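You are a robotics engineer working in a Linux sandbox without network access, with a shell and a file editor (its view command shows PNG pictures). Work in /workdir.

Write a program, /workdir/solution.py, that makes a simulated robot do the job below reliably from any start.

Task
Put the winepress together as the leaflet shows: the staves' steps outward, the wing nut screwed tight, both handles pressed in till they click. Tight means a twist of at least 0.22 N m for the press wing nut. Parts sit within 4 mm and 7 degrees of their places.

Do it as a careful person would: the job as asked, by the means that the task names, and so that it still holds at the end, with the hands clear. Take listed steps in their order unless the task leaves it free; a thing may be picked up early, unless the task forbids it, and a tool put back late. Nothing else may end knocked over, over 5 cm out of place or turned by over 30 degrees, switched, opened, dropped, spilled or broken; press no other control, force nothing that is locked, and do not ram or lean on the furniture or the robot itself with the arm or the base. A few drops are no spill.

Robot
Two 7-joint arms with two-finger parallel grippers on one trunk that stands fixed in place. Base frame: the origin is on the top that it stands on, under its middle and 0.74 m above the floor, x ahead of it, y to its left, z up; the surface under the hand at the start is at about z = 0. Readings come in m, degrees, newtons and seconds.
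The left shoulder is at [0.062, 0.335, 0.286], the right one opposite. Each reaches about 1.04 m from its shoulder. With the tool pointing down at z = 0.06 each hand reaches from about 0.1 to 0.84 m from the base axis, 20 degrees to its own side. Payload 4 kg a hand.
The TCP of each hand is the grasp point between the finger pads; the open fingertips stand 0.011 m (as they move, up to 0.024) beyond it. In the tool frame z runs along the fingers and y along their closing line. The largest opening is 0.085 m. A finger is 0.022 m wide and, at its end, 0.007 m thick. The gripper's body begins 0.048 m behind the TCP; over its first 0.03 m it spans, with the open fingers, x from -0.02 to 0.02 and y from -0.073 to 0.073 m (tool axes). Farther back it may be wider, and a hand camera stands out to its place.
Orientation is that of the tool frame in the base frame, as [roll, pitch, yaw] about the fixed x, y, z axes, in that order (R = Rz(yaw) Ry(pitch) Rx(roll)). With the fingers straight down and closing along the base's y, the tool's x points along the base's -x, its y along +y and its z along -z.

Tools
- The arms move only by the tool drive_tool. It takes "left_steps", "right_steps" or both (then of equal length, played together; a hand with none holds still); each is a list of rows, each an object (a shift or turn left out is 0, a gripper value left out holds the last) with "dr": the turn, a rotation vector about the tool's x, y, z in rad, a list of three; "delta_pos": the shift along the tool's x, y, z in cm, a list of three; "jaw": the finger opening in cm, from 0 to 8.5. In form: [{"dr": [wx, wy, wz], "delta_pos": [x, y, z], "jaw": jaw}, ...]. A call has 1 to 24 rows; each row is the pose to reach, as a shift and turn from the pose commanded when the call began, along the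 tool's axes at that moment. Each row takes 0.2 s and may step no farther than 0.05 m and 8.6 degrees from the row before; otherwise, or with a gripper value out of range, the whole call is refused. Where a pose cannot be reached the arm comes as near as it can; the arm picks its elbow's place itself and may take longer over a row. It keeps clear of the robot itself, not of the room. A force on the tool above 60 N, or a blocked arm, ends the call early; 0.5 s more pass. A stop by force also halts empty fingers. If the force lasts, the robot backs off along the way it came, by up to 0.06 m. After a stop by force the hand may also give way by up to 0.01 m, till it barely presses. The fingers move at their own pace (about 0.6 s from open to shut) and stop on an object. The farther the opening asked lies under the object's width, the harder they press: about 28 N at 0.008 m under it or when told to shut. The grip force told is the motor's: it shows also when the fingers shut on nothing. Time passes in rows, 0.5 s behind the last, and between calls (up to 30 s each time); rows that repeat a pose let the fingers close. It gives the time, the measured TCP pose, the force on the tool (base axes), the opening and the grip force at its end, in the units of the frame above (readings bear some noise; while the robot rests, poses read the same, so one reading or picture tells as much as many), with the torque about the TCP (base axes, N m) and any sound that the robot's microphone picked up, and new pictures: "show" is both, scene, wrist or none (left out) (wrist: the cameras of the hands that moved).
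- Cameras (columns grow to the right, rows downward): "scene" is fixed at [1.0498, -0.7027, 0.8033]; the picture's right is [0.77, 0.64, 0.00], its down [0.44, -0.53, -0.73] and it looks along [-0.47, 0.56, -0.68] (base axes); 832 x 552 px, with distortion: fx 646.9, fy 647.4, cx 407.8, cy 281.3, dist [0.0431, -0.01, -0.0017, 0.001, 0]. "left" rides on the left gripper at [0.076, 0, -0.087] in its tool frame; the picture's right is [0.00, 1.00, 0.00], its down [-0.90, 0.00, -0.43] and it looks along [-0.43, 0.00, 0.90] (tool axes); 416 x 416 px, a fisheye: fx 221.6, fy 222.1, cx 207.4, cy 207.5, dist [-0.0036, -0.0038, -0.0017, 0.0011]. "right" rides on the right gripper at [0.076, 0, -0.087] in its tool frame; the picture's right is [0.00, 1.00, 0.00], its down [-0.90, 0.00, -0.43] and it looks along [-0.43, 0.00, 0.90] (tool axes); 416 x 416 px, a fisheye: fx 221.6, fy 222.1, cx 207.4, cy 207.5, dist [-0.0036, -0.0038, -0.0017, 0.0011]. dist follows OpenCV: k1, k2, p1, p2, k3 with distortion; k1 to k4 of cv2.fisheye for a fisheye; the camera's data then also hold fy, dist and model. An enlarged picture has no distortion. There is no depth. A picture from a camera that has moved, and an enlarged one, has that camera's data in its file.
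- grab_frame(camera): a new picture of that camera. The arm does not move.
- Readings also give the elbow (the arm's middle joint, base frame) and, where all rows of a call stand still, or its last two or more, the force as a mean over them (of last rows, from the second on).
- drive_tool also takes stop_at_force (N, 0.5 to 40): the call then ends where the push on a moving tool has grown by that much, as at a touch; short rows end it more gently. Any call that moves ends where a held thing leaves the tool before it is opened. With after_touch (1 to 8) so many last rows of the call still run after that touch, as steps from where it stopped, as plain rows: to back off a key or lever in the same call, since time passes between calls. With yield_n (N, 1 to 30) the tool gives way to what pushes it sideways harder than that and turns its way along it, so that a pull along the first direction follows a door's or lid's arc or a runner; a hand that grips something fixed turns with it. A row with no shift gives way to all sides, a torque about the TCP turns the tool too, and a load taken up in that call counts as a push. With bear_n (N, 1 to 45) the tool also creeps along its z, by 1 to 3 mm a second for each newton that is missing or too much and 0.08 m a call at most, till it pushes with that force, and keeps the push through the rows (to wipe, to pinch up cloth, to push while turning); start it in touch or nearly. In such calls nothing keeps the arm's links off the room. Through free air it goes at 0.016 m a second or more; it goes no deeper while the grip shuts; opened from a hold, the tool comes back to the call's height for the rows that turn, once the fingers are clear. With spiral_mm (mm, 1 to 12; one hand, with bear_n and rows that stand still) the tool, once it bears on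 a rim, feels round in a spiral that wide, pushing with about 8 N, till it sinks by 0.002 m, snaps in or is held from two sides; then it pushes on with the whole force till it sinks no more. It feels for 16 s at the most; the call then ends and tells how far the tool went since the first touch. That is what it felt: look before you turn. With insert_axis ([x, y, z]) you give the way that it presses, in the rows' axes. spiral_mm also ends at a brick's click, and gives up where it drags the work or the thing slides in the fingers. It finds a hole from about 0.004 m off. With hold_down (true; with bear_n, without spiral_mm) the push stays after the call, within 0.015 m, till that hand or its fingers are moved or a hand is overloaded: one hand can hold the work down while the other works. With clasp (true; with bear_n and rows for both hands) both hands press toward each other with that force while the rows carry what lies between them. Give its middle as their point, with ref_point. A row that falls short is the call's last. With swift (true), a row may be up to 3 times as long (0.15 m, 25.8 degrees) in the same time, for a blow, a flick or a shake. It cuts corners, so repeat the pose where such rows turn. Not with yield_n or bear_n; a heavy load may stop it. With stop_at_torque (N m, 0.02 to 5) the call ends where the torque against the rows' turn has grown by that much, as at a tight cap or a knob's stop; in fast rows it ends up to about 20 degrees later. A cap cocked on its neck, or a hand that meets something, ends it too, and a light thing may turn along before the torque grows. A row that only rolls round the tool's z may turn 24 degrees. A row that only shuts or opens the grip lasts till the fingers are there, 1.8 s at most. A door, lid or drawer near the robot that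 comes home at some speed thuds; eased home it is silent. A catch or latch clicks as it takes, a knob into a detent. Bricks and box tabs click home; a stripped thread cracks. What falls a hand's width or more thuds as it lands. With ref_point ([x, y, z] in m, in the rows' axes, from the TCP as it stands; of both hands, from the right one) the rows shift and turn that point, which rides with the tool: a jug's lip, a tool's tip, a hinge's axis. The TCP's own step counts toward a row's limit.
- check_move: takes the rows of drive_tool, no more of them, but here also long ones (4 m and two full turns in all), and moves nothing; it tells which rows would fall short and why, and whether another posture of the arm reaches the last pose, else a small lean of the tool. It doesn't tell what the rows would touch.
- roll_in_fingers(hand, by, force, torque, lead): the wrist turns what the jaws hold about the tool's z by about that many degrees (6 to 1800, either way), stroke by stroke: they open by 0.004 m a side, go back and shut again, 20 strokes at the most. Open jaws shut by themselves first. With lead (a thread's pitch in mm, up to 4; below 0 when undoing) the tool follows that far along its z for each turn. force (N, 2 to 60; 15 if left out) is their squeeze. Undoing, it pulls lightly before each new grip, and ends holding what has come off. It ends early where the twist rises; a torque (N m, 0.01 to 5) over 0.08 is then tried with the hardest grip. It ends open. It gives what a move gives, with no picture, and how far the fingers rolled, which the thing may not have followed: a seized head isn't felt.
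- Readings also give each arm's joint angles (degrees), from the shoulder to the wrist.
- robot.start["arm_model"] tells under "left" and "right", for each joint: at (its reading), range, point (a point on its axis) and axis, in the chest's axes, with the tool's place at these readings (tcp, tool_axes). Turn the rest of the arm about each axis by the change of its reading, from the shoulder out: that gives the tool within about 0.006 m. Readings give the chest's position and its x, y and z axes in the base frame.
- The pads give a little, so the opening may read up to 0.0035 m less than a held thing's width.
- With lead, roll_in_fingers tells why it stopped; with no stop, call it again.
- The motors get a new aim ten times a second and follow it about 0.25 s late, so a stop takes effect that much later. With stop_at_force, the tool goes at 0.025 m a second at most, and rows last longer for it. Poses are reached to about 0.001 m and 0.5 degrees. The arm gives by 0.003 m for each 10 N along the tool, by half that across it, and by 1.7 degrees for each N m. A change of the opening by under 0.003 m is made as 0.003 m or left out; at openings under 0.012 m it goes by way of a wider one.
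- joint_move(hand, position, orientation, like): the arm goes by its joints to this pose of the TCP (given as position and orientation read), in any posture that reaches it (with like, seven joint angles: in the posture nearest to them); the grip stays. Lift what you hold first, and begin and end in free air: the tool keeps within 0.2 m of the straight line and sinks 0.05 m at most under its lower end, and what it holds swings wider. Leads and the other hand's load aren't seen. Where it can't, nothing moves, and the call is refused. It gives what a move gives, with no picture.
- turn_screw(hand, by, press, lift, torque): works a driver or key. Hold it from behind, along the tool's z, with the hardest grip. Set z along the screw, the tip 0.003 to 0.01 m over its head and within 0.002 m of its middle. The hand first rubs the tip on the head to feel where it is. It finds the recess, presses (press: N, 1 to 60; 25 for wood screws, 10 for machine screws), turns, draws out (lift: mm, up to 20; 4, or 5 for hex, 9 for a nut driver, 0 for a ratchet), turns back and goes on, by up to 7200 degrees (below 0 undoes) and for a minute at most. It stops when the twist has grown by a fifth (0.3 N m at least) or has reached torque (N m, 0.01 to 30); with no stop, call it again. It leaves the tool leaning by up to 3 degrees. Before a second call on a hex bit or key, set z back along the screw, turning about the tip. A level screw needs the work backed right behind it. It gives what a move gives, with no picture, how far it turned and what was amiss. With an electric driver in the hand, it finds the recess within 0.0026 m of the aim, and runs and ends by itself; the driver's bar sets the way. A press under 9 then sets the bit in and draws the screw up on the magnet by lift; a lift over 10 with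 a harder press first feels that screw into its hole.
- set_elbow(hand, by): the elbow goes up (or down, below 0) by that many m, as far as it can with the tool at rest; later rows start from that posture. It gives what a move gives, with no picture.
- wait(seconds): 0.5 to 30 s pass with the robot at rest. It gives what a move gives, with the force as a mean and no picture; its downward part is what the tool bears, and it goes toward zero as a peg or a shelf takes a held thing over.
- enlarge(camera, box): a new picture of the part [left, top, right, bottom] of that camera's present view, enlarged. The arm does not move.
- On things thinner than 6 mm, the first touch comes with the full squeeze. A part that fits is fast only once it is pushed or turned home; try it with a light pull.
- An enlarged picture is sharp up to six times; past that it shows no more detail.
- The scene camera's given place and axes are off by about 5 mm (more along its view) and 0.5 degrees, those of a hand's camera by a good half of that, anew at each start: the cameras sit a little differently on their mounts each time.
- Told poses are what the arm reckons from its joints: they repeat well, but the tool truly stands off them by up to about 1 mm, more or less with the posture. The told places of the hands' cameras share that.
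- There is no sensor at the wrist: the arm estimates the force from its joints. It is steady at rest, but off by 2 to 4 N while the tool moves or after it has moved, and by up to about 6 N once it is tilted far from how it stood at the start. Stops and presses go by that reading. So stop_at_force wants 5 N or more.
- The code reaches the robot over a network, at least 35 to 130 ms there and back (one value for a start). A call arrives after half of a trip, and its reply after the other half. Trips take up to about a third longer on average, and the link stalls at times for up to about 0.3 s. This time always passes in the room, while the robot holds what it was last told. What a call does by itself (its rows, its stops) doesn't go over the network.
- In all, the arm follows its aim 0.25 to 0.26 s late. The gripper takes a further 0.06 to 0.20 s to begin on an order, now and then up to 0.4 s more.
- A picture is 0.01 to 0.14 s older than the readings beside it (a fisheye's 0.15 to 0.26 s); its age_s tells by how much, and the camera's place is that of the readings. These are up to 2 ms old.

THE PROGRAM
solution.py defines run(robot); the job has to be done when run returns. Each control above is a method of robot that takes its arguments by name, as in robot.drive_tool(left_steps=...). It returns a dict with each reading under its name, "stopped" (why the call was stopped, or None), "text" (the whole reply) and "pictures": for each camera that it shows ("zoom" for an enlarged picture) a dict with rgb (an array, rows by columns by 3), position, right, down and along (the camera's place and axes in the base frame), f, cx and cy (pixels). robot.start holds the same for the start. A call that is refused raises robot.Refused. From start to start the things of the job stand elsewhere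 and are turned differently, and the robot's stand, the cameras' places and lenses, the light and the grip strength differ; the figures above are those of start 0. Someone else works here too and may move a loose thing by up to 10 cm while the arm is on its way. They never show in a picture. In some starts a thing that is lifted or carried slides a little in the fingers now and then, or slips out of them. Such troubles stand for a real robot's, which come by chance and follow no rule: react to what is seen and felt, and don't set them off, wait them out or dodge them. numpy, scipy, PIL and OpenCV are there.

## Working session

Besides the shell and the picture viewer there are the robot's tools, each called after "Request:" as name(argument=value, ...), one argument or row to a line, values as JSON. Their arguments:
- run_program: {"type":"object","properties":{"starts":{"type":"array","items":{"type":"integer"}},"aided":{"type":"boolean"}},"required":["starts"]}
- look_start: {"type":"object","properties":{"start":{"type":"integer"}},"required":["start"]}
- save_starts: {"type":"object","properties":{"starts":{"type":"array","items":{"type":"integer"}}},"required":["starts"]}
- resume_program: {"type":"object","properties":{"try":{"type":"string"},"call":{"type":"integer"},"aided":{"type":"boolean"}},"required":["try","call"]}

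Start 0 reads:
clock: 0.0
left_position: [0.5395, 0.0629, 0.3539]
left_orientation: [180.0, 0.0, -180.0]
left_force: [0.0, 0.0, 0.0]
left_torque: [0.0, 0.0, 0.0]
left_opening: 0.085
left_grasp_force: 0.0
left_joint angles: [20.2, 35.6, -20.5, 50.0, 11.8, 96.0, 144.1]
left_elbow: [0.2898, 0.2511, 0.6291]
right_position: [0.3515, -0.2972, 0.3574]
right_orientation: [179.9, 0.0, 180.0]
right_force: [0.0, 0.0, 0.0]
right_torque: [0.0, 0.0, 0.0]
right_opening: 0.085
right_grasp_force: 0.0
right_joint angles: [110.3, -32.4, 64.6, 101.1, 28.9, 93.5, 132.2]
right_elbow: [0.1449, -0.5329, 0.6441]
chest position: [0.0001, 0.0, 0.2858]
chest axes: [[1.0, 0.0, 0.0], [0.0, 1.0, 0.0], [0.0, 0.0, 1.0]]
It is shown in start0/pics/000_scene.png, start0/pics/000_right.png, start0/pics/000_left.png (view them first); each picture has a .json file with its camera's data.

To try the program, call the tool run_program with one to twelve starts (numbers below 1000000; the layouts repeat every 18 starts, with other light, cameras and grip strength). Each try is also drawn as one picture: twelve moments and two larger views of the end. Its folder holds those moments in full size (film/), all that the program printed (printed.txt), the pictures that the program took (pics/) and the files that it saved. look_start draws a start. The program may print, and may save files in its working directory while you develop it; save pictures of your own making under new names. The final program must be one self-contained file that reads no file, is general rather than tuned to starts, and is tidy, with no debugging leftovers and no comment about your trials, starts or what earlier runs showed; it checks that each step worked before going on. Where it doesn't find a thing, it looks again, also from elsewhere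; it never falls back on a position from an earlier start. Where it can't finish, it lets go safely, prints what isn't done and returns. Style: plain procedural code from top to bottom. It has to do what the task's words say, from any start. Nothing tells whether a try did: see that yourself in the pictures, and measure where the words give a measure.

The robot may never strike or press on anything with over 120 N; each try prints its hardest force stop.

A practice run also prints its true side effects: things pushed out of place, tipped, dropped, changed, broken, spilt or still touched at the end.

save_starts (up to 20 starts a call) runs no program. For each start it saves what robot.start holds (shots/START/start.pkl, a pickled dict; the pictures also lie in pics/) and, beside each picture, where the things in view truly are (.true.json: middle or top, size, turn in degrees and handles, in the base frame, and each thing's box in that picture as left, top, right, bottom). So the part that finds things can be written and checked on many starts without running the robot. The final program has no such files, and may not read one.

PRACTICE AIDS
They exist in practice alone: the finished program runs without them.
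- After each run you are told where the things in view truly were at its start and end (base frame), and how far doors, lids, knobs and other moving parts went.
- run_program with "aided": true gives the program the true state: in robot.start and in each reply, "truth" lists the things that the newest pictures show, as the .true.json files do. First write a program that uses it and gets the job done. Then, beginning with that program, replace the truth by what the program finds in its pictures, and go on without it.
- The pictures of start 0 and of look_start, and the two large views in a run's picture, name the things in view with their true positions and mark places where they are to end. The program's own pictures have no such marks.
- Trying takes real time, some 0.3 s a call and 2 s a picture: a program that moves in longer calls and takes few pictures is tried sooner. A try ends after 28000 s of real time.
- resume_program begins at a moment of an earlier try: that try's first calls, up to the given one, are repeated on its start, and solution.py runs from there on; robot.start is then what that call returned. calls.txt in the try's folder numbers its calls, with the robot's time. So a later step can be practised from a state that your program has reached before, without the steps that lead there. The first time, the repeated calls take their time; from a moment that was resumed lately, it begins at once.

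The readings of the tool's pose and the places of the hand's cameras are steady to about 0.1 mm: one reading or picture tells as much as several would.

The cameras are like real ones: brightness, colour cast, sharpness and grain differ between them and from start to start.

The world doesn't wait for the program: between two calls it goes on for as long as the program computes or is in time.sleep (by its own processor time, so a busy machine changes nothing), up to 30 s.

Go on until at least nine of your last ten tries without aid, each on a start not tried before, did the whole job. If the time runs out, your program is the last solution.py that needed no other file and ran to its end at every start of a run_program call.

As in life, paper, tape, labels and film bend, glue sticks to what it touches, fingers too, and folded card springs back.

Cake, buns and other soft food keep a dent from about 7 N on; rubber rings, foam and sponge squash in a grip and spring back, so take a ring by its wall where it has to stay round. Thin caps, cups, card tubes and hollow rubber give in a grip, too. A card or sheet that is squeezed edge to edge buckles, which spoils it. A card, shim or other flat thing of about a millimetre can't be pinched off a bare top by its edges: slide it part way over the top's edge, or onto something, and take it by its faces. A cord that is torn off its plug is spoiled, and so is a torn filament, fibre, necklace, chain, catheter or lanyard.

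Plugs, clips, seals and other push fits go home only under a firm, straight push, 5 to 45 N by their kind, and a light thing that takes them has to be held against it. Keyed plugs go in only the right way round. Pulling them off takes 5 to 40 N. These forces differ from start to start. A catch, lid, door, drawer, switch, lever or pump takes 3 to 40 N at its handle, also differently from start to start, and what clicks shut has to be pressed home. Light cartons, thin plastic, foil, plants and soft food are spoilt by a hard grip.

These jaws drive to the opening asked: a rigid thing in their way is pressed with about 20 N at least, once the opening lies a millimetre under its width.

```bash
cd /workdir; ls -laR . | head -50; cat start0/pics/*.json; nproc; free -g; python3 -V
```

```text
.:
total 16
drwxr-xr-x  4 agent agent 4096 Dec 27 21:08 .
drwxr-xr-x 22 root  root  4096 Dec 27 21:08 ..
drwxr-xr-x  2 agent agent 4096 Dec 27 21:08 pics
drwxr-xr-x  3 agent agent 4096 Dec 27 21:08 start0

./pics:
total 8
drwxr-xr-x 2 agent agent 4096 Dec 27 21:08 .
drwxr-xr-x 4 agent agent 4096 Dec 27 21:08 ..

./start0:
total 12
drwxr-xr-x 3 agent agent 4096 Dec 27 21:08 .
drwxr-xr-x 4 agent agent 4096 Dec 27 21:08 ..
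drwxr-xr-x 2 agent agent 4096 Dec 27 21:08 pics

./start0/pics:
total 1280
drwxr-xr-x 2 agent agent   4096 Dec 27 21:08 .
drwxr-xr-x 3 agent agent   4096 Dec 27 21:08 ..
-rw-r--r-- 1 agent agent    274 Jan  1  1970 000_left.json
-rw-r--r-- 1 agent agent 254540 Jan  1  1970 000_left.png
-rw-r--r-- 1 agent agent    274 Jan  1  1970 000_right.json
-rw-r--r-- 1 agent agent 260936 Jan  1  1970 000_right.png
-rw-r--r-- 1 agent agent    271 Jan  1  1970 000_scene.json
-rw-r--r-- 1 agent agent 768830 Jan  1  1970 000_scene.png
{"position": [0.4636, 0.0632, 0.4401], "right": [0.0011, 1.0, 0.0001], "down": [0.9028, -0.0011, 0.4301], "along": [0.4301, -0.0004, -0.9028], "f": 221.6, "cx": 207.4, "cy": 207.5, "fy": 222.1, "dist": [-0.0036, -0.0038, -0.0017, 0.0011], "model": "fisheye", "age_s": 0.203}{"position": [0.2757, -0.2966, 0.4432], "right": [0.0019, 1.0, 0.0017], "down": [0.9031, -0.0025, 0.4293], "along": [0.4293, 0.0007, -0.9031], "f": 221.6, "cx": 207.4, "cy": 207.5, "fy": 222.1, "dist": [-0.0036, -0.0038, -0.0017, 0.0011], "model": "fisheye", "age_s": 0.241}{"position": [1.0498, -0.7027, 0.8033], "right": [0.7701, 0.6379, 0.0], "down": [0.436, -0.5263, -0.73], "along": [-0.4657, 0.5622, -0.6834], "f": 646.9, "cx": 407.8, "cy": 281.3, "fy": 647.4, "dist": [0.0431, -0.01, -0.0017, 0.001, 0], "model": "radial", "age_s": 0.019}2
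               total        used        free      shared  buff/cache   available
Mem:               3           0           3           0           0           3
Swap:              0           0           0
Python 3.13.15
```

View /workdir/start0/pics/000_scene.png

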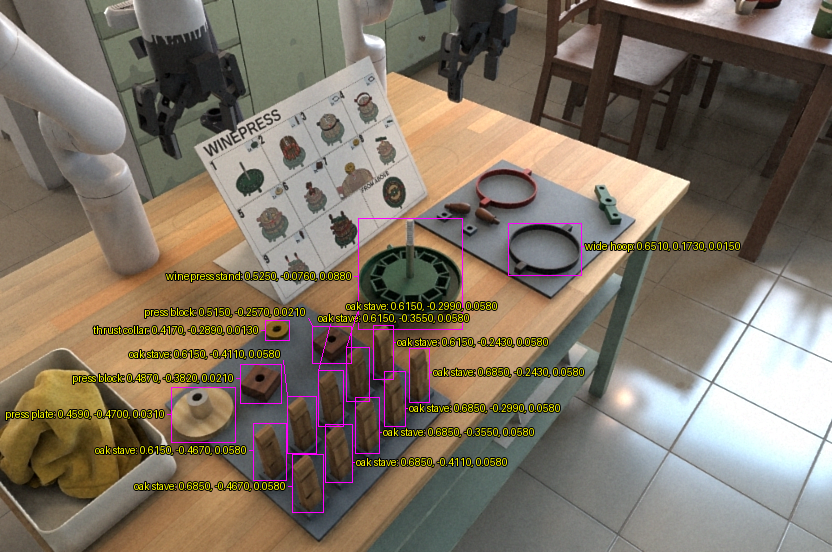

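View /workdir/start0/pics/000_right.png

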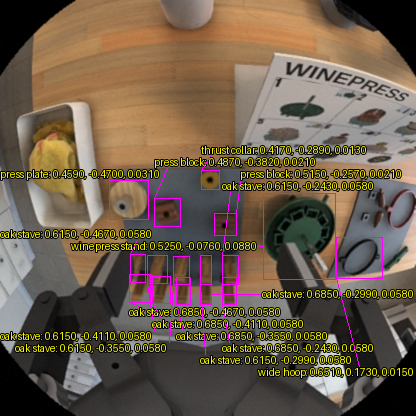

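View /workdir/start0/pics/000_left.png

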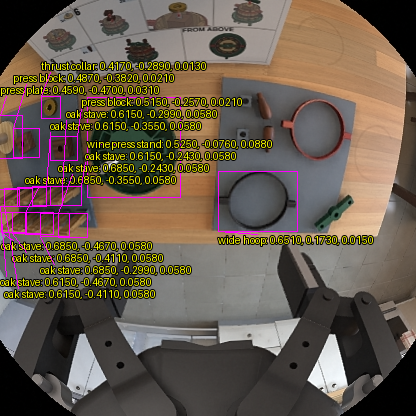

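Request:
save_starts(
  starts=[0,1,2,3,4,5,6,7,8,9,10,11,12,13,14,15,16,17],
)

```text
shots/0: start.pkl, pics/000_scene.true.json, pics/000_right.true.json, pics/000_left.true.json
shots/1: start.pkl, pics/000_scene.true.json, pics/000_right.true.json, pics/000_left.true.json
shots/2: start.pkl, pics/000_scene.true.json, pics/000_right.true.json, pics/000_left.true.json
shots/3: start.pkl, pics/000_scene.true.json, pics/000_right.true.json, pics/000_left.true.json
shots/4: start.pkl, pics/000_scene.true.json, pics/000_right.true.json, pics/000_left.true.json
shots/5: start.pkl, pics/000_scene.true.json, pics/000_right.true.json, pics/000_left.true.json
shots/6: start.pkl, pics/000_scene.true.json, pics/000_right.true.json, pics/000_left.true.json
shots/7: start.pkl, pics/000_scene.true.json, pics/000_right.true.json, pics/000_left.true.json
shots/8: start.pkl, pics/000_scene.true.json, pics/000_right.true.json, pics/000_left.true.json
shots/9: start.pkl, pics/000_scene.true.json, pics/000_right.true.json, pics/000_left.true.json
shots/10: start.pkl, pics/000_scene.true.json, pics/000_right.true.json, pics/000_left.true.json
shots/11: start.pkl, pics/000_scene.true.json, pics/000_right.true.json, pics/000_left.true.json
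shots/12: start.pkl, pics/000_scene.true.json, pics/000_right.true.json, pics/000_left.true.json
shots/13: start.pkl, pics/000_scene.true.json, pics/000_right.true.json, pics/000_left.true.json
shots/14: start.pkl, pics/000_scene.true.json, pics/000_right.true.json, pics/000_left.true.json
shots/15: start.pkl, pics/000_scene.true.json, pics/000_right.true.json, pics/000_left.true.json
shots/16: start.pkl, pics/000_scene.true.json, pics/000_right.true.json, pics/000_left.true.json
shots/17: start.pkl, pics/000_scene.true.json, pics/000_right.true.json, pics/000_left.true.json
```

```bash
cd /workdir; cat > solution.py <<'EOF'
import pickle
def run(robot):
    print({k:v for k,v in robot.start.items() if k!='pictures'})
    r=robot.enlarge(camera='scene', box=[190,50,440,310])
    print(r['text'])
    for b in ([200,120,320,230],[290,60,410,170],[240,190,360,300],[320,130,440,240],[350,205,470,325],[420,160,540,250],[500,170,640,290],[240,310,440,520],[160,310,360,450]):
        r=robot.enlarge(camera='scene', box=b)
    print({k:(v if k!='pictures' else {c:{a:(b if a!='rgb' else b.shape) for a,b in p.items()} for c,p in v.items()}) for k,v in r.items()})
EOF
```

```text
(no output)
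```

Request:
run_program(
  starts=[0],
  aided=true,
)

```text
start 0: the program ran to its end; ended at 1 s after 10 calls; force stops 0; side effects: none; picture: runs/002_start0/film.png
truly, at the start (base frame, m): winepress stand middle [0.525, -0.076, 0.088], turned -119.0 degrees; oak stave middle [0.685, -0.467, 0.058], turned 0.0 degrees; oak stave middle [0.685, -0.411, 0.058], turned 0.0 degrees; oak stave middle [0.685, -0.355, 0.058], turned 0.0 degrees; oak stave middle [0.685, -0.299, 0.058], turned 0.0 degrees; oak stave middle [0.685, -0.243, 0.058], turned 0.0 degrees; oak stave middle [0.615, -0.467, 0.058], turned 0.0 degrees; oak stave middle [0.615, -0.411, 0.058], turned 0.0 degrees; oak stave middle [0.615, -0.355, 0.058], turned 0.0 degrees; oak stave middle [0.615, -0.299, 0.058], turned 0.0 degrees; oak stave middle [0.615, -0.243, 0.058], turned 0.0 degrees; press plate middle [0.459, -0.47, 0.031], turned -175.0 degrees; press block middle [0.487, -0.382, 0.021], turned 106.0 degrees; press block middle [0.515, -0.257, 0.021], turned 90.0 degrees; thrust collar middle [0.417, -0.289, 0.013], turned 126.0 degrees; wide hoop middle [0.651, 0.173, 0.015], turned 87.0 degrees
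truly, at the end (base frame, m): winepress stand middle [0.525, -0.076, 0.088], turned -119.0 degrees; oak stave middle [0.685, -0.467, 0.058], turned 0.0 degrees; oak stave middle [0.685, -0.411, 0.058], turned 0.0 degrees; oak stave middle [0.685, -0.355, 0.058], turned 0.0 degrees; oak stave middle [0.685, -0.299, 0.058], turned 0.0 degrees; oak stave middle [0.685, -0.243, 0.058], turned 0.0 degrees; oak stave middle [0.615, -0.467, 0.058], turned 0.0 degrees; oak stave middle [0.615, -0.411, 0.058], turned 0.0 degrees; oak stave middle [0.615, -0.355, 0.058], turned 0.0 degrees; oak stave middle [0.615, -0.299, 0.058], turned 0.0 degrees; oak stave middle [0.615, -0.243, 0.058], turned 0.0 degrees; press plate middle [0.459, -0.47, 0.031], turned -175.0 degrees; press block middle [0.487, -0.382, 0.021], turned 106.0 degrees; press block middle [0.515, -0.257, 0.021], turned 90.0 degrees; thrust collar middle [0.417, -0.289, 0.013], turned 126.0 degrees; wide hoop middle [0.651, 0.173, 0.015], turned 87.0 degrees
525, -0.076, 0.088], 'size': [0.18, 0.197, 0.176], 'yaw': -119.0, 'tilt': 0, 'foot_top_z': [0.0, 0.176]}, {'name': 'oak stave', 'centre': [0.685, -0.467, 0.058], 'size': [0.017, 0.024, 0.1], 'yaw': 0.0, 'tilt': 0, 'foot_top_z': [0.008, 0.108]}, {'name': 'oak stave', 'centre': [0.685, -0.411, 0.058], 'size': [0.017, 0.024, 0.1], 'yaw': 0.0, 'tilt': 0, 'foot_top_z': [0.008, 0.108]}, {'name': 'oak stave', 'centre': [0.685, -0.355, 0.058], 'size': [0.017, 0.024, 0.1], 'yaw': 0.0, 'tilt': 0, 'foot_top_z': [0.008, 0.108]}, {'name': 'oak stave', 'centre': [0.685, -0.299, 0.058], 'size': [0.017, 0.024, 0.1], 'yaw': 0.0, 'tilt': 0, 'foot_top_z': [0.008, 0.108]}, {'name': 'oak stave', 'centre': [0.685, -0.243, 0.058], 'size': [0.017, 0.024, 0.1], 'yaw': 0.0, 'tilt':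 0, 'foot_top_z': [0.008, 0.108]}, {'name': 'oak stave', 'centre': [0.615, -0.467, 0.058], 'size': [0.017, 0.024, 0.1], 'yaw': 0.0, 'tilt': 0, 'foot_top_z': [0.008, 0.108]}, {'name': 'oak stave', 'centre': [0.615, -0.411, 0.058], 'size': [0.017, 0.024, 0.1], 'yaw': 0.0, 'tilt': 0, 'foot_top_z': [0.008, 0.108]}, {'name': 'oak stave', 'centre': [0.615, -0.355, 0.058], 'size': [0.017, 0.024, 0.1], 'yaw': 0.0, 'tilt': 0, 'foot_top_z': [0.008, 0.108]}, {'name': 'oak stave', 'centre': [0.615, -0.299, 0.058], 'size': [0.017, 0.024, 0.1], 'yaw': 0.0, 'tilt': 0, 'foot_top_z': [0.008, 0.108]}, {'name': 'oak stave', 'centre': [0.615, -0.243, 0.058], 'size': [0.017, 0.024, 0.1], 'yaw': 0.0, 'tilt': 0, 'foot_top_z': [0.008, 0.108]}, {'name': 'press plate', 'centre': [0.459, -0.47, 0.031], 'size': [0.088, 0.088, 0.045], 'yaw': -175.0, 'tilt': 0, 'foot_top_z': [0.008, 0.053]}, {'name': 'press block', 'centre': [0.487, -0.382, 0.021], 'size': [0.044, 0.044, 0.025], 'yaw': 106.0, 'tilt': 0, 'foot_top_z': [0.008, 0.033]}, {'name': 'press block', 'centre': [0.515, -0.257, 0.021], 'size': [0.044, 0.044, 0.025], 'yaw': 90.0, 'tilt': 0, 'foot_top_z': [0.008, 0.033]}, {'name': 'thrust collar', 'centre': [0.417, -0.289, 0.013], 'size': [0.038, 0.038, 0.009], 'yaw': 126.0, 'tilt': 0, 'foot_top_z': [0.008, 0.017]}, {'name': 'wide hoop', 'centre': [0.651, 0.173, 0.015], 'size': [0.174, 0.133, 0.014], 'yaw': 87.0, 'tilt': 0, 'foot_top_z': [0.008, 0.022]}], 'pictures': {'zoom': {'position': array([ 1.0498, -0.7027,  0.8033]), 'right': array([0.7701, 0.6379, 0.    ]), 'down': array([ 0.436 , -0.5263, -0.73  ]), 'along': array([-0.4657,  0.5622, -0.6834]), 'f': 2549.1, 'cx': 995.8, 'cy': -113.0, 'age_s': 0.031, 'rgb': (550, 832, 3)}}}
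```

```bash
cd /workdir; ls -R runs | head -60; cat runs/002_start0/calls.txt; head -c 5000 runs/002_start0/printed.txt; ls shots/0 shots/0/pics
```

```text
runs:
002_start0

runs/002_start0:
calls.txt
film
film.png
pics
printed.txt
solution.py

runs/002_start0/film:
00_0s.png
01_0s.png
02_0s.png
03_0s.png
04_0s.png
05_0s.png
06_1s.png
07_1s.png
08_1s.png
09_1s.png
10_1s.png
11_1s.png

runs/002_start0/pics:
000_left.json
000_left.png
000_right.json
000_right.png
000_scene.json
000_scene.png
001_zoom.json
001_zoom.png
002_zoom.json
002_zoom.png
003_zoom.json
003_zoom.png
004_zoom.json
004_zoom.png
005_zoom.json
005_zoom.png
006_zoom.json
006_zoom.png
007_zoom.json
007_zoom.png
008_zoom.json
008_zoom.png
009_zoom.json
009_zoom.png
010_zoom.json
010_zoom.png
1 0.1 s enlarge
2 0.1 s enlarge
3 0.2 s enlarge
4 0.2 s enlarge
5 0.3 s enlarge
6 0.3 s enlarge
7 0.4 s enlarge
8 0.5 s enlarge
9 0.6 s enlarge
10 0.6 s enlarge
{'stopped': None, 'text': 'clock: 0.0\nleft_position: [0.5395, 0.0629, 0.3539]\nleft_orientation: [180.0, 0.0, -180.0]\nleft_force: [0.0, 0.0, 0.0]\nleft_torque: [0.0, 0.0, 0.0]\nleft_opening: 0.085\nleft_grasp_force: 0.0\nleft_joint angles: [20.2, 35.6, -20.5, 50.0, 11.8, 96.0, 144.1]\nleft_elbow: [0.2898, 0.2511, 0.6291]\nright_position: [0.3515, -0.2972, 0.3574]\nright_orientation: [179.9, 0.0, 180.0]\nright_force: [0.0, 0.0, 0.0]\nright_torque: [0.0, 0.0, 0.0]\nright_opening: 0.085\nright_grasp_force: 0.0\nright_joint angles: [110.3, -32.4, 64.6, 101.1, 28.9, 93.5, 132.2]\nright_elbow: [0.1449, -0.5329, 0.6441]\nchest position: [0.0001, 0.0, 0.2858]\nchest axes: [[1.0, 0.0, 0.0], [0.0, 1.0, 0.0], [0.0, 0.0, 1.0]]', 'clock': 0.0, 'left_position': [0.5395, 0.0629, 0.3539], 'left_orientation': [180.0, 0.0, -180.0], 'left_force': [0.0, 0.0, 0.0], 'left_torque':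 [0.0, 0.0, 0.0], 'left_opening': 0.085, 'left_grasp_force': 0.0, 'left_joint angles': [20.2, 35.6, -20.5, 50.0, 11.8, 96.0, 144.1], 'left_elbow': [0.2898, 0.2511, 0.6291], 'right_position': [0.3515, -0.2972, 0.3574], 'right_orientation': [179.9, 0.0, 180.0], 'right_force': [0.0, 0.0, 0.0], 'right_torque': [0.0, 0.0, 0.0], 'right_opening': 0.085, 'right_grasp_force': 0.0, 'right_joint angles': [110.3, -32.4, 64.6, 101.1, 28.9, 93.5, 132.2], 'right_elbow': [0.1449, -0.5329, 0.6441], 'chest position': [0.0001, 0.0, 0.2858], 'chest axes': [[1.0, 0.0, 0.0], [0.0, 1.0, 0.0], [0.0, 0.0, 1.0]], 'truth': [{'name': 'winepress stand', 'centre': [0.525, -0.076, 0.088], 'size': [0.18, 0.197, 0.176], 'yaw': -119.0, 'tilt': 0, 'foot_top_z': [0.0, 0.176]}, {'name': 'oak stave', 'centre': [0.685, -0.467, 0.058], 'size': [0.017, 0.024, 0.1], 'yaw': 0.0, 'tilt': 0, 'foot_top_z': [0.008, 0.108]}, {'name': 'oak stave', 'centre': [0.685, -0.411, 0.058], 'size': [0.017, 0.024, 0.1], 'yaw': 0.0, 'tilt': 0, 'foot_top_z': [0.008, 0.108]}, {'name': 'oak stave', 'centre': [0.685, -0.355, 0.058], 'size': [0.017, 0.024, 0.1], 'yaw': 0.0, 'tilt': 0, 'foot_top_z': [0.008, 0.108]}, {'name': 'oak stave', 'centre': [0.685, -0.299, 0.058], 'size': [0.017, 0.024, 0.1], 'yaw': 0.0, 'tilt': 0, 'foot_top_z': [0.008, 0.108]}, {'name': 'oak stave', 'centre': [0.685, -0.243, 0.058], 'size': [0.017, 0.024, 0.1], 'yaw': 0.0, 'tilt': 0, 'foot_top_z': [0.008, 0.108]}, {'name': 'oak stave', 'centre': [0.615, -0.467, 0.058], 'size': [0.017, 0.024, 0.1], 'yaw': 0.0, 'tilt': 0, 'foot_top_z': [0.008, 0.108]}, {'name': 'oak stave', 'centre': [0.615, -0.411, 0.058], 'size': [0.017, 0.024, 0.1], 'yaw': 0.0, 'tilt': 0, 'foot_top_z': [0.008, 0.108]}, {'name': 'oak stave', 'centre': [0.615, -0.355, 0.058], 'size': [0.017, 0.024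, 0.1], 'yaw': 0.0, 'tilt': 0, 'foot_top_z': [0.008, 0.108]}, {'name': 'oak stave', 'centre': [0.615, -0.299, 0.058], 'size': [0.017, 0.024, 0.1], 'yaw': 0.0, 'tilt': 0, 'foot_top_z': [0.008, 0.108]}, {'name': 'oak stave', 'centre': [0.615, -0.243, 0.058], 'size': [0.017, 0.024, 0.1], 'yaw': 0.0, 'tilt': 0, 'foot_top_z': [0.008, 0.108]}, {'name': 'press plate', 'centre': [0.459, -0.47, 0.031], 'size': [0.088, 0.088, 0.045], 'yaw': -175.0, 'tilt': 0, 'foot_top_z': [0.008, 0.053]}, {'name': 'press block', 'centre': [0.487, -0.382, 0.021], 'size': [0.044, 0.044, 0.025], 'yaw': 106.0, 'tilt': 0, 'foot_top_z': [0.008, 0.033]}, {'name': 'press block', 'centre': [0.515, -0.257, 0.021], 'size': [0.044, 0.044, 0.025], 'yaw': 90.0, 'tilt': 0, 'foot_top_z': [0.008, 0.033]}, {'name': 'thrust collar', 'centre': [0.417, -0.289, 0.013], 'size': [0.038, 0.038, 0.009], 'yaw': 126.0, 'tilt': 0, 'foot_top_z': [0.008, 0.017]}, {'name': 'wide hoop', 'centre': [0.651, 0.173, 0.015], 'size': [0.174, 0.133, 0.014], 'yaw': 87.0, 'tilt': 0, 'foot_top_z': [0.008, 0.022]}], 'arm_model': {'left': {'at': [20.24, 35.59, -20.45, 50.04, 11.79, 95.98, 144.14], 'range': [[-175.0, 175.0], [-126.0, 126.0], [-175.0, 175.0], [2.0, 145.0], [-175.0, 175.0], [-117.0, 117.0], [-175.0, 175.0]], 'point': [[0.06, 0.33, -0.1283], [0.0619, 0.335, 0.0], [0.1789, 0.2987, 0.1711], [0.29, 0.2513, 0.3435], [0.4543, 0.1249, 0.3665], [0.5396, 0.0631, 0.3776], [0.5395, 0.0629, 0.2101]], 'axis': [[0.0, 0.0, -1.0], [0.3459, 0.9383, 0.0], [0.546, -0.2013, 0.8132], [0.5907, 0.7808, -0.2033], [0.806, -0.5826, 0.1043], [0.5858, 0.8104, -0.0001], [0.0, -0.0002, -1.0]], 'slides': [False, False, False, False, False, False, False], 'tcp': [0.5395, 0.0629, 0.0681], 'tool_axes': [[-1.0, 0.0, 0.0], [0.0, 1.0, -0.0002], [0.0, -0.0002, -1.0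]]}, 'right': {'at': [110.31, -32.35, 64.58, 101.14, 28.88, 93.52, 132.24], 'range': [[-175.0, 175.0], [-126.0, 126.0], [-175.0, 175.0], [2.0, 145.0], [-175.0, 175.0], [-117.0, 117.0], [-175.0, 175.0]], 'point': [[0.06, -0.33, -0.1283], [0.065, -0.3281, 0.0], [0.1101, -0.4315, 0.1778], [0.1449, -0.5335, 0.3586], [0.2807, -0.376, 0.3746], [0.3517, -0.2977, 0.3812], [0.3515, -0.2973, 0.2137]], 'axis': [[0.0, 0.0, 1.0], [-0.9378, -0.3471, 0.0], [-0.1857, 0.5019, -0.8448], [-0.6674, 0.5665, 0.4833], [-0.6717, -0.7382, -0.0shots/0:
pics
start.pkl

shots/0/pics:
000_left.json
000_left.png
000_left.true.json
000_right.json
000_right.png
000_right.true.json
000_scene.json
000_scene.png
000_scene.true.json
```

View /workdir/runs/002_start0/pics/001_zoom.png

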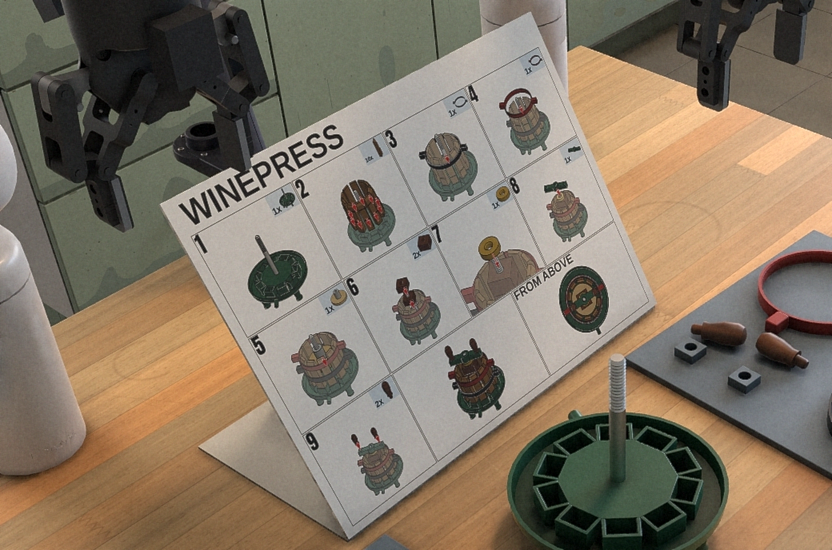

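View /workdir/runs/002_start0/pics/006_zoom.png

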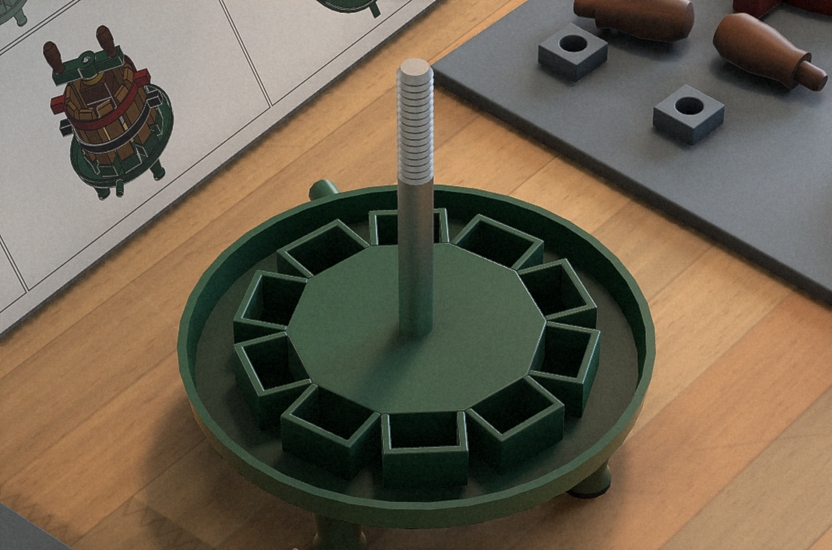

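View /workdir/runs/002_start0/pics/007_zoom.png

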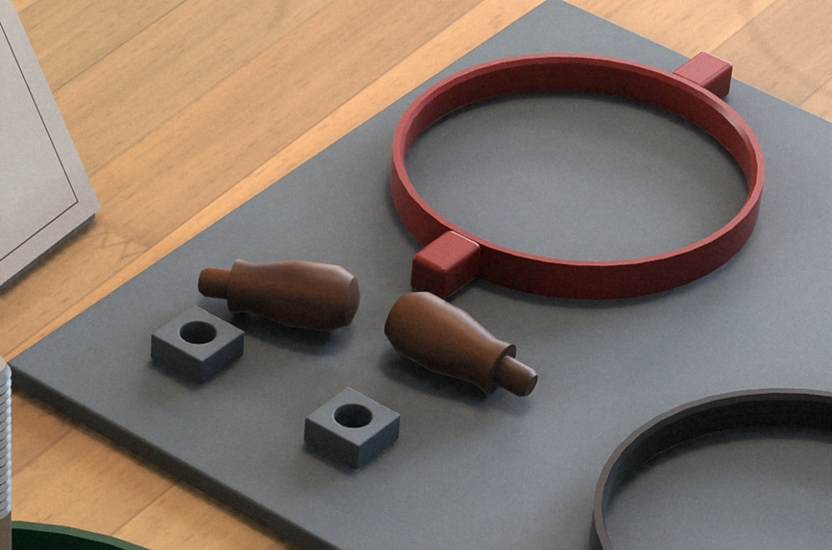

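View /workdir/runs/002_start0/pics/008_zoom.png

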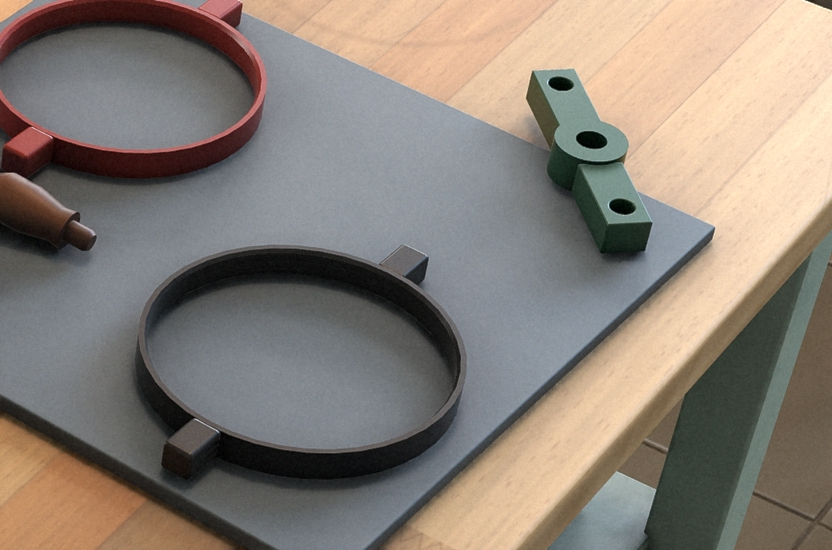

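View /workdir/runs/002_start0/pics/009_zoom.png

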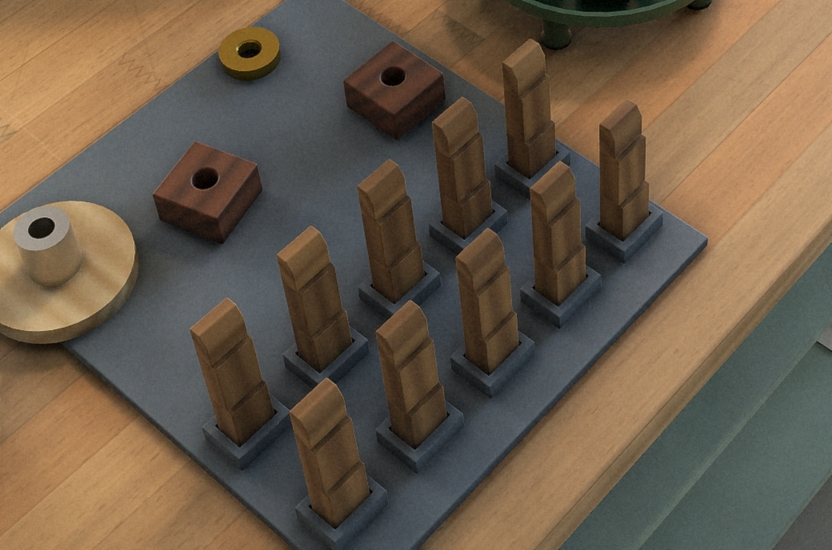

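View /workdir/runs/002_start0/pics/010_zoom.png

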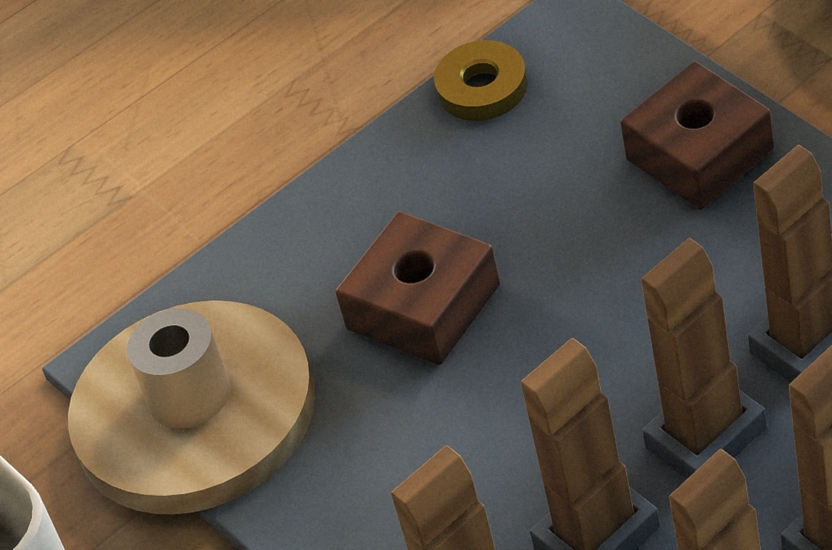

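View /workdir/runs/002_start0/pics/002_zoom.png

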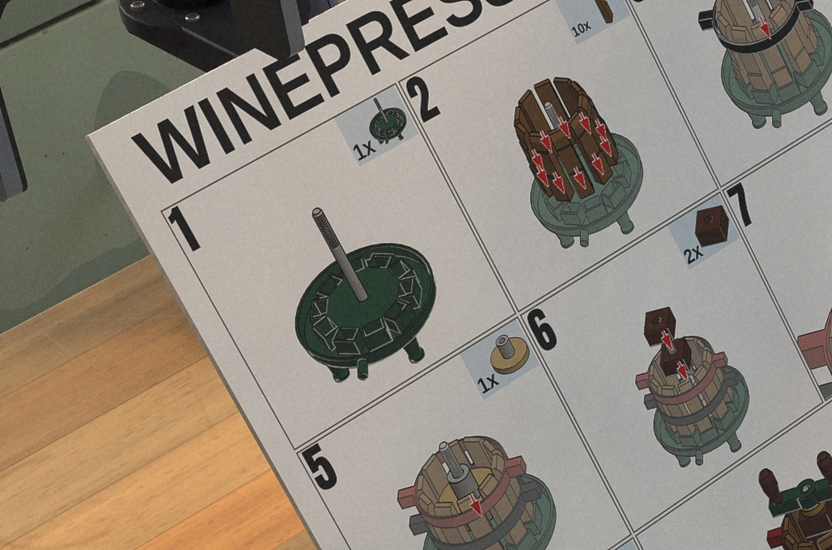

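View /workdir/runs/002_start0/pics/003_zoom.png

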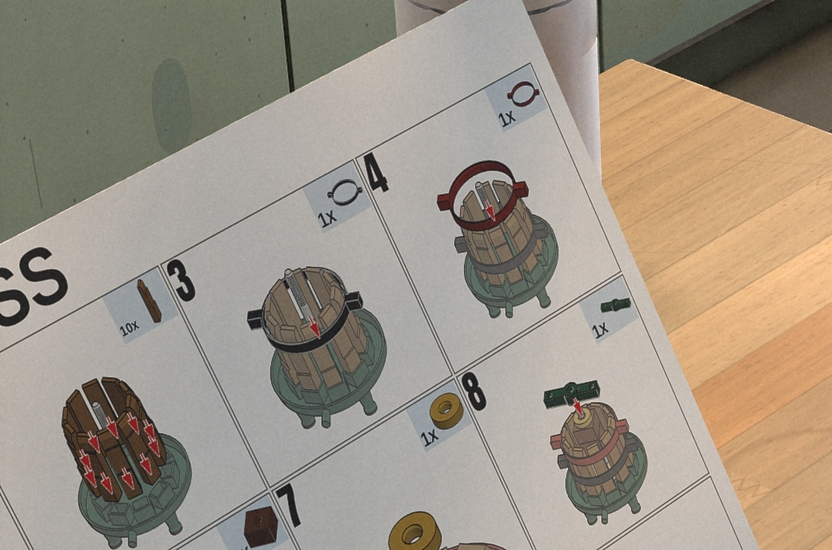

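View /workdir/runs/002_start0/pics/004_zoom.png

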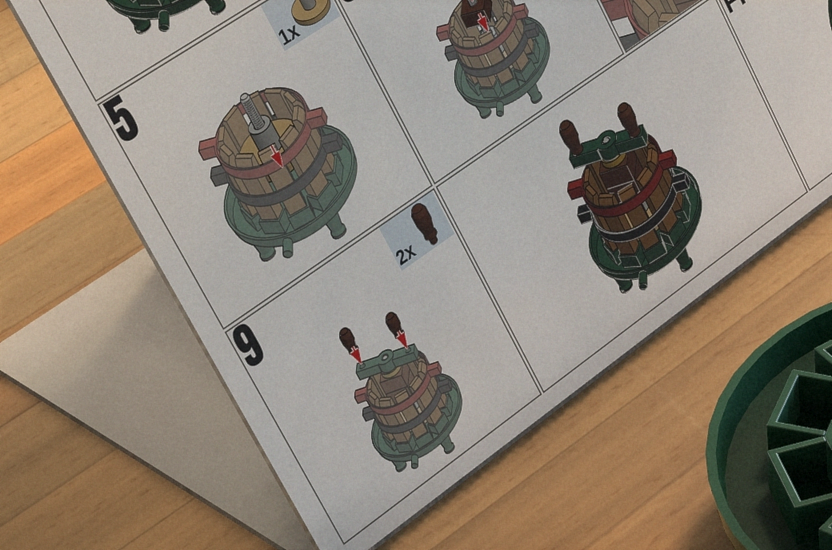

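View /workdir/runs/002_start0/pics/005_zoom.png

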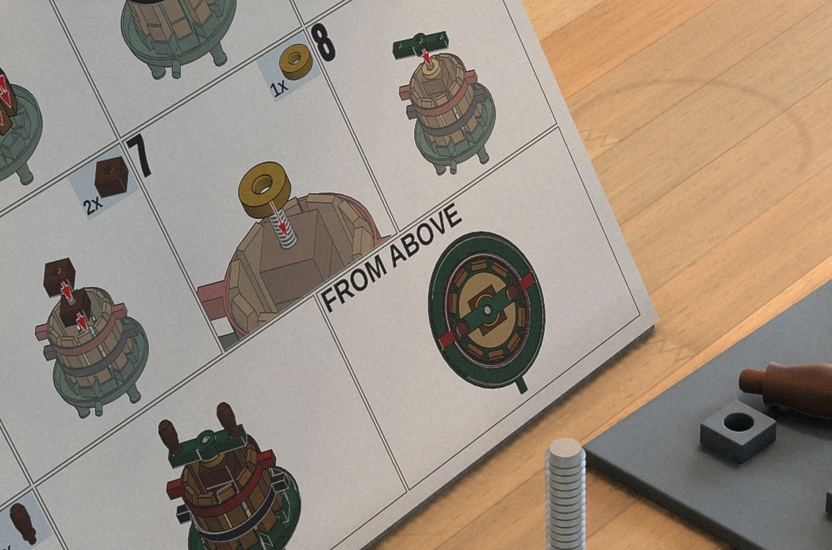

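```bash
cd /workdir; python3 -c "
import cv2,numpy as np
for k in range(3):
    ims=[cv2.imread(f'shots/{i}/pics/000_scene.png') for i in range(6*k,6*k+6)]
    for j,im in enumerate(ims): cv2.putText(im,str(6*k+j),(10,40),0,1.3,(0,255,255),3)
    cv2.imwrite(f'pics/mont{k}.png',np.vstack([np.hstack(ims[j*2:j*2+2]) for j in range(3)]))
"
cat shots/0/pics/000_left.true.json; python3 -c "
import pickle
for i in range(18):
    s=pickle.load(open(f'/workdir/shots/{i}/start.pkl','rb'))
    print(i,s['left_position'],s['right_position'],s['chest position'],s['pictures']['scene']['position'], s['left_joint angles'], s['right_joint angles'])
print(s.keys()); print(s['pictures']['scene'].keys())
"
```

```text
{"time_s": 0.0, "things": [{"name": "winepress stand", "centre": [0.525, -0.076, 0.088], "size": [0.18, 0.197, 0.176], "yaw": -119.0, "tilt": 0, "foot_top_z": [0.0, 0.176], "box": [87, 97, 180, 197]}, {"name": "oak stave", "centre": [0.685, -0.467, 0.058], "size": [0.017, 0.024, 0.1], "yaw": 0.0, "tilt": 0, "foot_top_z": [0.008, 0.108], "box": [1, 212, 26, 232]}, {"name": "oak stave", "centre": [0.685, -0.411, 0.058], "size": [0.017, 0.024, 0.1], "yaw": 0.0, "tilt": 0, "foot_top_z": [0.008, 0.108], "box": [12, 212, 40, 233]}, {"name": "oak stave", "centre": [0.685, -0.355, 0.058], "size": [0.017, 0.024, 0.1], "yaw": 0.0, "tilt": 0, "foot_top_z": [0.008, 0.108], "box": [25, 212, 53, 234]}, {"name": "oak stave", "centre": [0.685, -0.299, 0.058], "size": [0.017, 0.024, 0.1], "yaw": 0.0, "tilt": 0, "foot_top_z": [0.008, 0.108], "box": [40, 213, 69, 236]}, {"name": "oak stave", "centre": [0.685, -0.243, 0.058], "size": [0.017, 0.024, 0.1], "yaw": 0.0, "tilt": 0, "foot_top_z": [0.008, 0.108], "box": [58, 213, 87, 237]}, {"name": "oak stave", "centre": [0.615, -0.467, 0.058], "size":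 [0.017, 0.024, 0.1], "yaw": 0.0, "tilt": 0, "foot_top_z": [0.008, 0.108], "box": [-7, 189, 19, 206]}, {"name": "oak stave", "centre": [0.615, -0.411, 0.058], "size": [0.017, 0.024, 0.1], "yaw": 0.0, "tilt": 0, "foot_top_z": [0.008, 0.108], "box": [4, 188, 32, 206]}, {"name": "oak stave", "centre": [0.615, -0.355, 0.058], "size": [0.017, 0.024, 0.1], "yaw": 0.0, "tilt": 0, "foot_top_z": [0.008, 0.108], "box": [17, 187, 46, 206]}, {"name": "oak stave", "centre": [0.615, -0.299, 0.058], "size": [0.017, 0.024, 0.1], "yaw": 0.0, "tilt": 0, "foot_top_z": [0.008, 0.108], "box": [32, 186, 62, 205]}, {"name": "oak stave", "centre": [0.615, -0.243, 0.058], "size": [0.017, 0.024, 0.1], "yaw": 0.0, "tilt": 0, "foot_top_z": [0.008, 0.108], "box": [50, 186, 81, 205]}, {"name": "press plate", "centre": [0.459, -0.47, 0.031], "size": [0.088, 0.088, 0.045], "yaw": -175.0, "tilt": 0, "foot_top_z": [0.008, 0.053], "box": [-10, 115, 22, 158]}, {"name": "press block", "centre": [0.487, -0.382, 0.021], "size": [0.044, 0.044, 0.025], "yaw": 106.0, "tilt": 0, "foot_top_z": [0.008, 0.033], "box": [13, 128, 39, 157]}, {"name": "press block", "centre": [0.515, -0.257, 0.021], "size": [0.044, 0.044, 0.025], "yaw": 90.0, "tilt": 0, "foot_top_z": [0.008, 0.033], "box": [50, 136, 77, 160]}, {"name": "thrust collar", "centre": [0.417, -0.289, 0.013], "size": [0.038, 0.038, 0.009], "yaw": 126.0, "tilt": 0, "foot_top_z": [0.008, 0.017], "box": [41, 96, 60, 118]}, {"name": "wide hoop", "centre": [0.651, 0.173, 0.015], "size": [0.174, 0.133, 0.014], "yaw": 87.0, "tilt": 0, "foot_top_z": [0.008, 0.022], "box": [218, 171, 297, 231]}]}0 [0.5395, 0.0629, 0.3539] [0.3515, -0.2972, 0.3574] [0.0001, 0.0, 0.2858] [ 1.0498 -0.7027  0.8033] [20.2, 35.6, -20.5, 50.0, 11.8, 96.0, 144.1] [110.3, -32.4, 64.6, 101.1, 28.9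, 93.5, 132.2]
1 [0.368, 0.0763, 0.3762] [0.3663, -0.278, 0.3366] [0.0001, -0.0, 0.2859] [ 0.9344 -0.563   0.9497] [24.2, 12.7, -19.8, 80.1, 4.3, 87.9, 136.5] [119.4, -35.8, 68.4, 102.3, 33.0, 92.2, 125.9]
2 [0.3612, 0.1058, 0.364] [0.365, -0.2798, 0.3548] [-0.0001, -0.0, 0.2858] [ 0.7734 -0.5912  0.9622] [18.8, 9.7, -21.5, 86.1, 3.6, 84.9, 139.7] [115.3, -30.9, 69.4, 99.6, 28.8, 92.1, 132.1]
3 [0.4542, 0.0711, 0.4164] [0.4535, -0.2991, 0.3093] [-0.0001, -0.0002, 0.2857] [0.941  0.4954 0.9614] [26.6, 23.1, -11.6, 57.7, 4.6, 99.5, 143.5] [-44.9, 32.2, -80.4, 90.4, 31.9, 84.6, 142.9]
4 [0.4919, 0.2311, 0.3172] [0.4217, -0.1835, 0.3107] [0.0, -0.0001, 0.2859] [ 0.936  -0.5537  0.8638] [-22.2, 28.0, -56.6, 80.7, 23.3, 83.5, 146.2] [-17.1, 18.6, -52.7, 91.3, 15.1, 77.6, 142.5]
5 [0.3575, 0.1169, 0.3598] [0.4085, -0.2126, 0.377] [-0.0, -0.0, 0.2859] [ 1.0525 -0.6361  0.8271] [15.0, 8.5, -24.1, 88.3, 3.5, 83.8, 140.8] [-35.5, 22.0, -78.5, 84.2, 21.6, 91.0, 138.3]
6 [0.357, 0.1185, 0.4036] [0.4868, -0.2428, 0.3178] [0.0, 0.0002, 0.2858] [ 0.928  -0.5578  1.0079] [14.1, 8.2, -25.3, 80.7, 3.5, 91.8, 141.0] [-27.0, 29.1, -62.5, 82.1, 25.5, 84.0, 144.9]
7 [0.3643, 0.0945, 0.3779] [0.3597, -0.2863, 0.3381] [0.0, 0.0001, 0.2857] [1.0354 0.5774 0.8325] [21.7, 10.8, -19.8, 82.1, 3.6, 87.8, 138.6] [113.9, -32.2, 68.6, 103.1, 29.7, 89.9, 131.2]
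8 [0.3633, 0.0962, 0.3549] [0.4683, -0.2769, 0.3473] [-0.0001, -0.0002, 0.2855] [ 1.316  -0.9446  0.8651] [16.0, 11.5, -26.8, 86.1, 5.2, 83.7, 137.1] [-39.3, 34.8, -83.9, 81.8, 34.7, 93.1, 138.9]
9 [0.3669, 0.0837, 0.3671] [0.3781, -0.2623, 0.3763] [-0.0, 0.0001, 0.2857] [ 0.9756 -1.0791  0.9119] [22.8, 12.1, -20.2, 82.6, 4.1, 86.1, 137.2] [119.8, -28.0, 73.8, 93.8, 26.9, 94.1, 134.0]
10 [0.3614, 0.1054, 0.3766] [0.3688, -0.2757, 0.3235] [0.0001, 0.0001, 0.286] [ 0.9606 -0.9919  1.0059] [17.7, 9.7, -22.9, 83.8, 3.8, 87.3, 139.5] [119.8, -35.5, 70.2, 104.0, 33.3, 89.5, 126.0]
11 [0.4531, 0.0782, 0.3377] [0.4562, -0.2957, 0.3347] [0.0, -0.0, 0.2858] [ 0.8769 -0.4519  1.0014] [18.9, 23.1, -21.6, 73.4, 8.4, 85.0, 140.4] [-44.3, 32.8, -83.3, 86.1, 32.6, 89.6, 142.0]
12 [0.4404, 0.1317, 0.3467] [0.4619, -0.2859, 0.3131] [0.0001, -0.0001, 0.2857] [ 0.9762 -0.5702  0.8924] [6.2, 18.7, -30.4, 79.3, 9.4, 84.5, 143.9] [-41.0, 31.3, -76.8, 88.3, 30.6, 84.6, 143.2]
13 [0.4443, 0.1174, 0.3098] [0.3537, -0.2948, 0.3424] [0.0, 0.0, 0.2857] [1.1578 0.3983 0.8973] [6.9, 21.4, -31.9, 83.0, 11.3, 78.9, 140.8] [111.1, -32.5, 66.1, 103.4, 29.5, 90.8, 131.7]
14 [0.3585, 0.1131, 0.369] [0.4743, -0.2662, 0.3309] [0.0, -0.0001, 0.2858] [0.9893 0.5367 0.9735] [15.2, 9.0, -24.6, 86.2, 3.7, 85.7, 140.2] [-36.5, 34.5, -79.9, 83.0, 33.9, 90.1, 138.7]
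15 [0.3685, 0.0714, 0.408] [0.379, -0.2606, 0.3258] [0.0, -0.0001, 0.2858] [ 1.0594 -0.4101  0.9678] [32.2, 12.6, -10.0, 73.8, 2.1, 93.7, 138.3] [125.5, -37.1, 71.9, 101.8, 35.0, 91.2, 123.0]
16 [0.4337, 0.1521, 0.3604] [0.4985, -0.3354, 0.3614] [-0.0001, 0.0001, 0.2856] [ 0.757  -0.6294  0.8411] [3.9, 16.2, -29.6, 79.8, 7.9, 86.1, 146.9] [24.9, 18.8, 37.8, 76.9, -11.4, 88.0, -168.2]
17 [0.3575, 0.1192, 0.3922] [0.3171, -0.2024, 0.4147] [0.0001, 0.0003, 0.2857] [ 0.9981 -0.6752  0.6935] [14.5, 8.1, -24.4, 82.9, 3.3, 89.7, 141.0] [41.2, -4.1, 13.7, 90.6, 1.0, 93.4, 152.4]
dict_keys(['stopped', 'text', 'clock', 'left_position', 'left_orientation', 'left_force', 'left_torque', 'left_opening', 'left_grasp_force', 'left_joint angles', 'left_elbow', 'right_position', 'right_orientation', 'right_force', 'right_torque', 'right_opening', 'right_grasp_force', 'right_joint angles', 'right_elbow', 'chest position', 'chest axes', 'pictures', 'arm_model'])
dict_keys(['position', 'right', 'down', 'along', 'f', 'cx', 'cy', 'fy', 'dist', 'model', 'age_s', 'rgb'])
```

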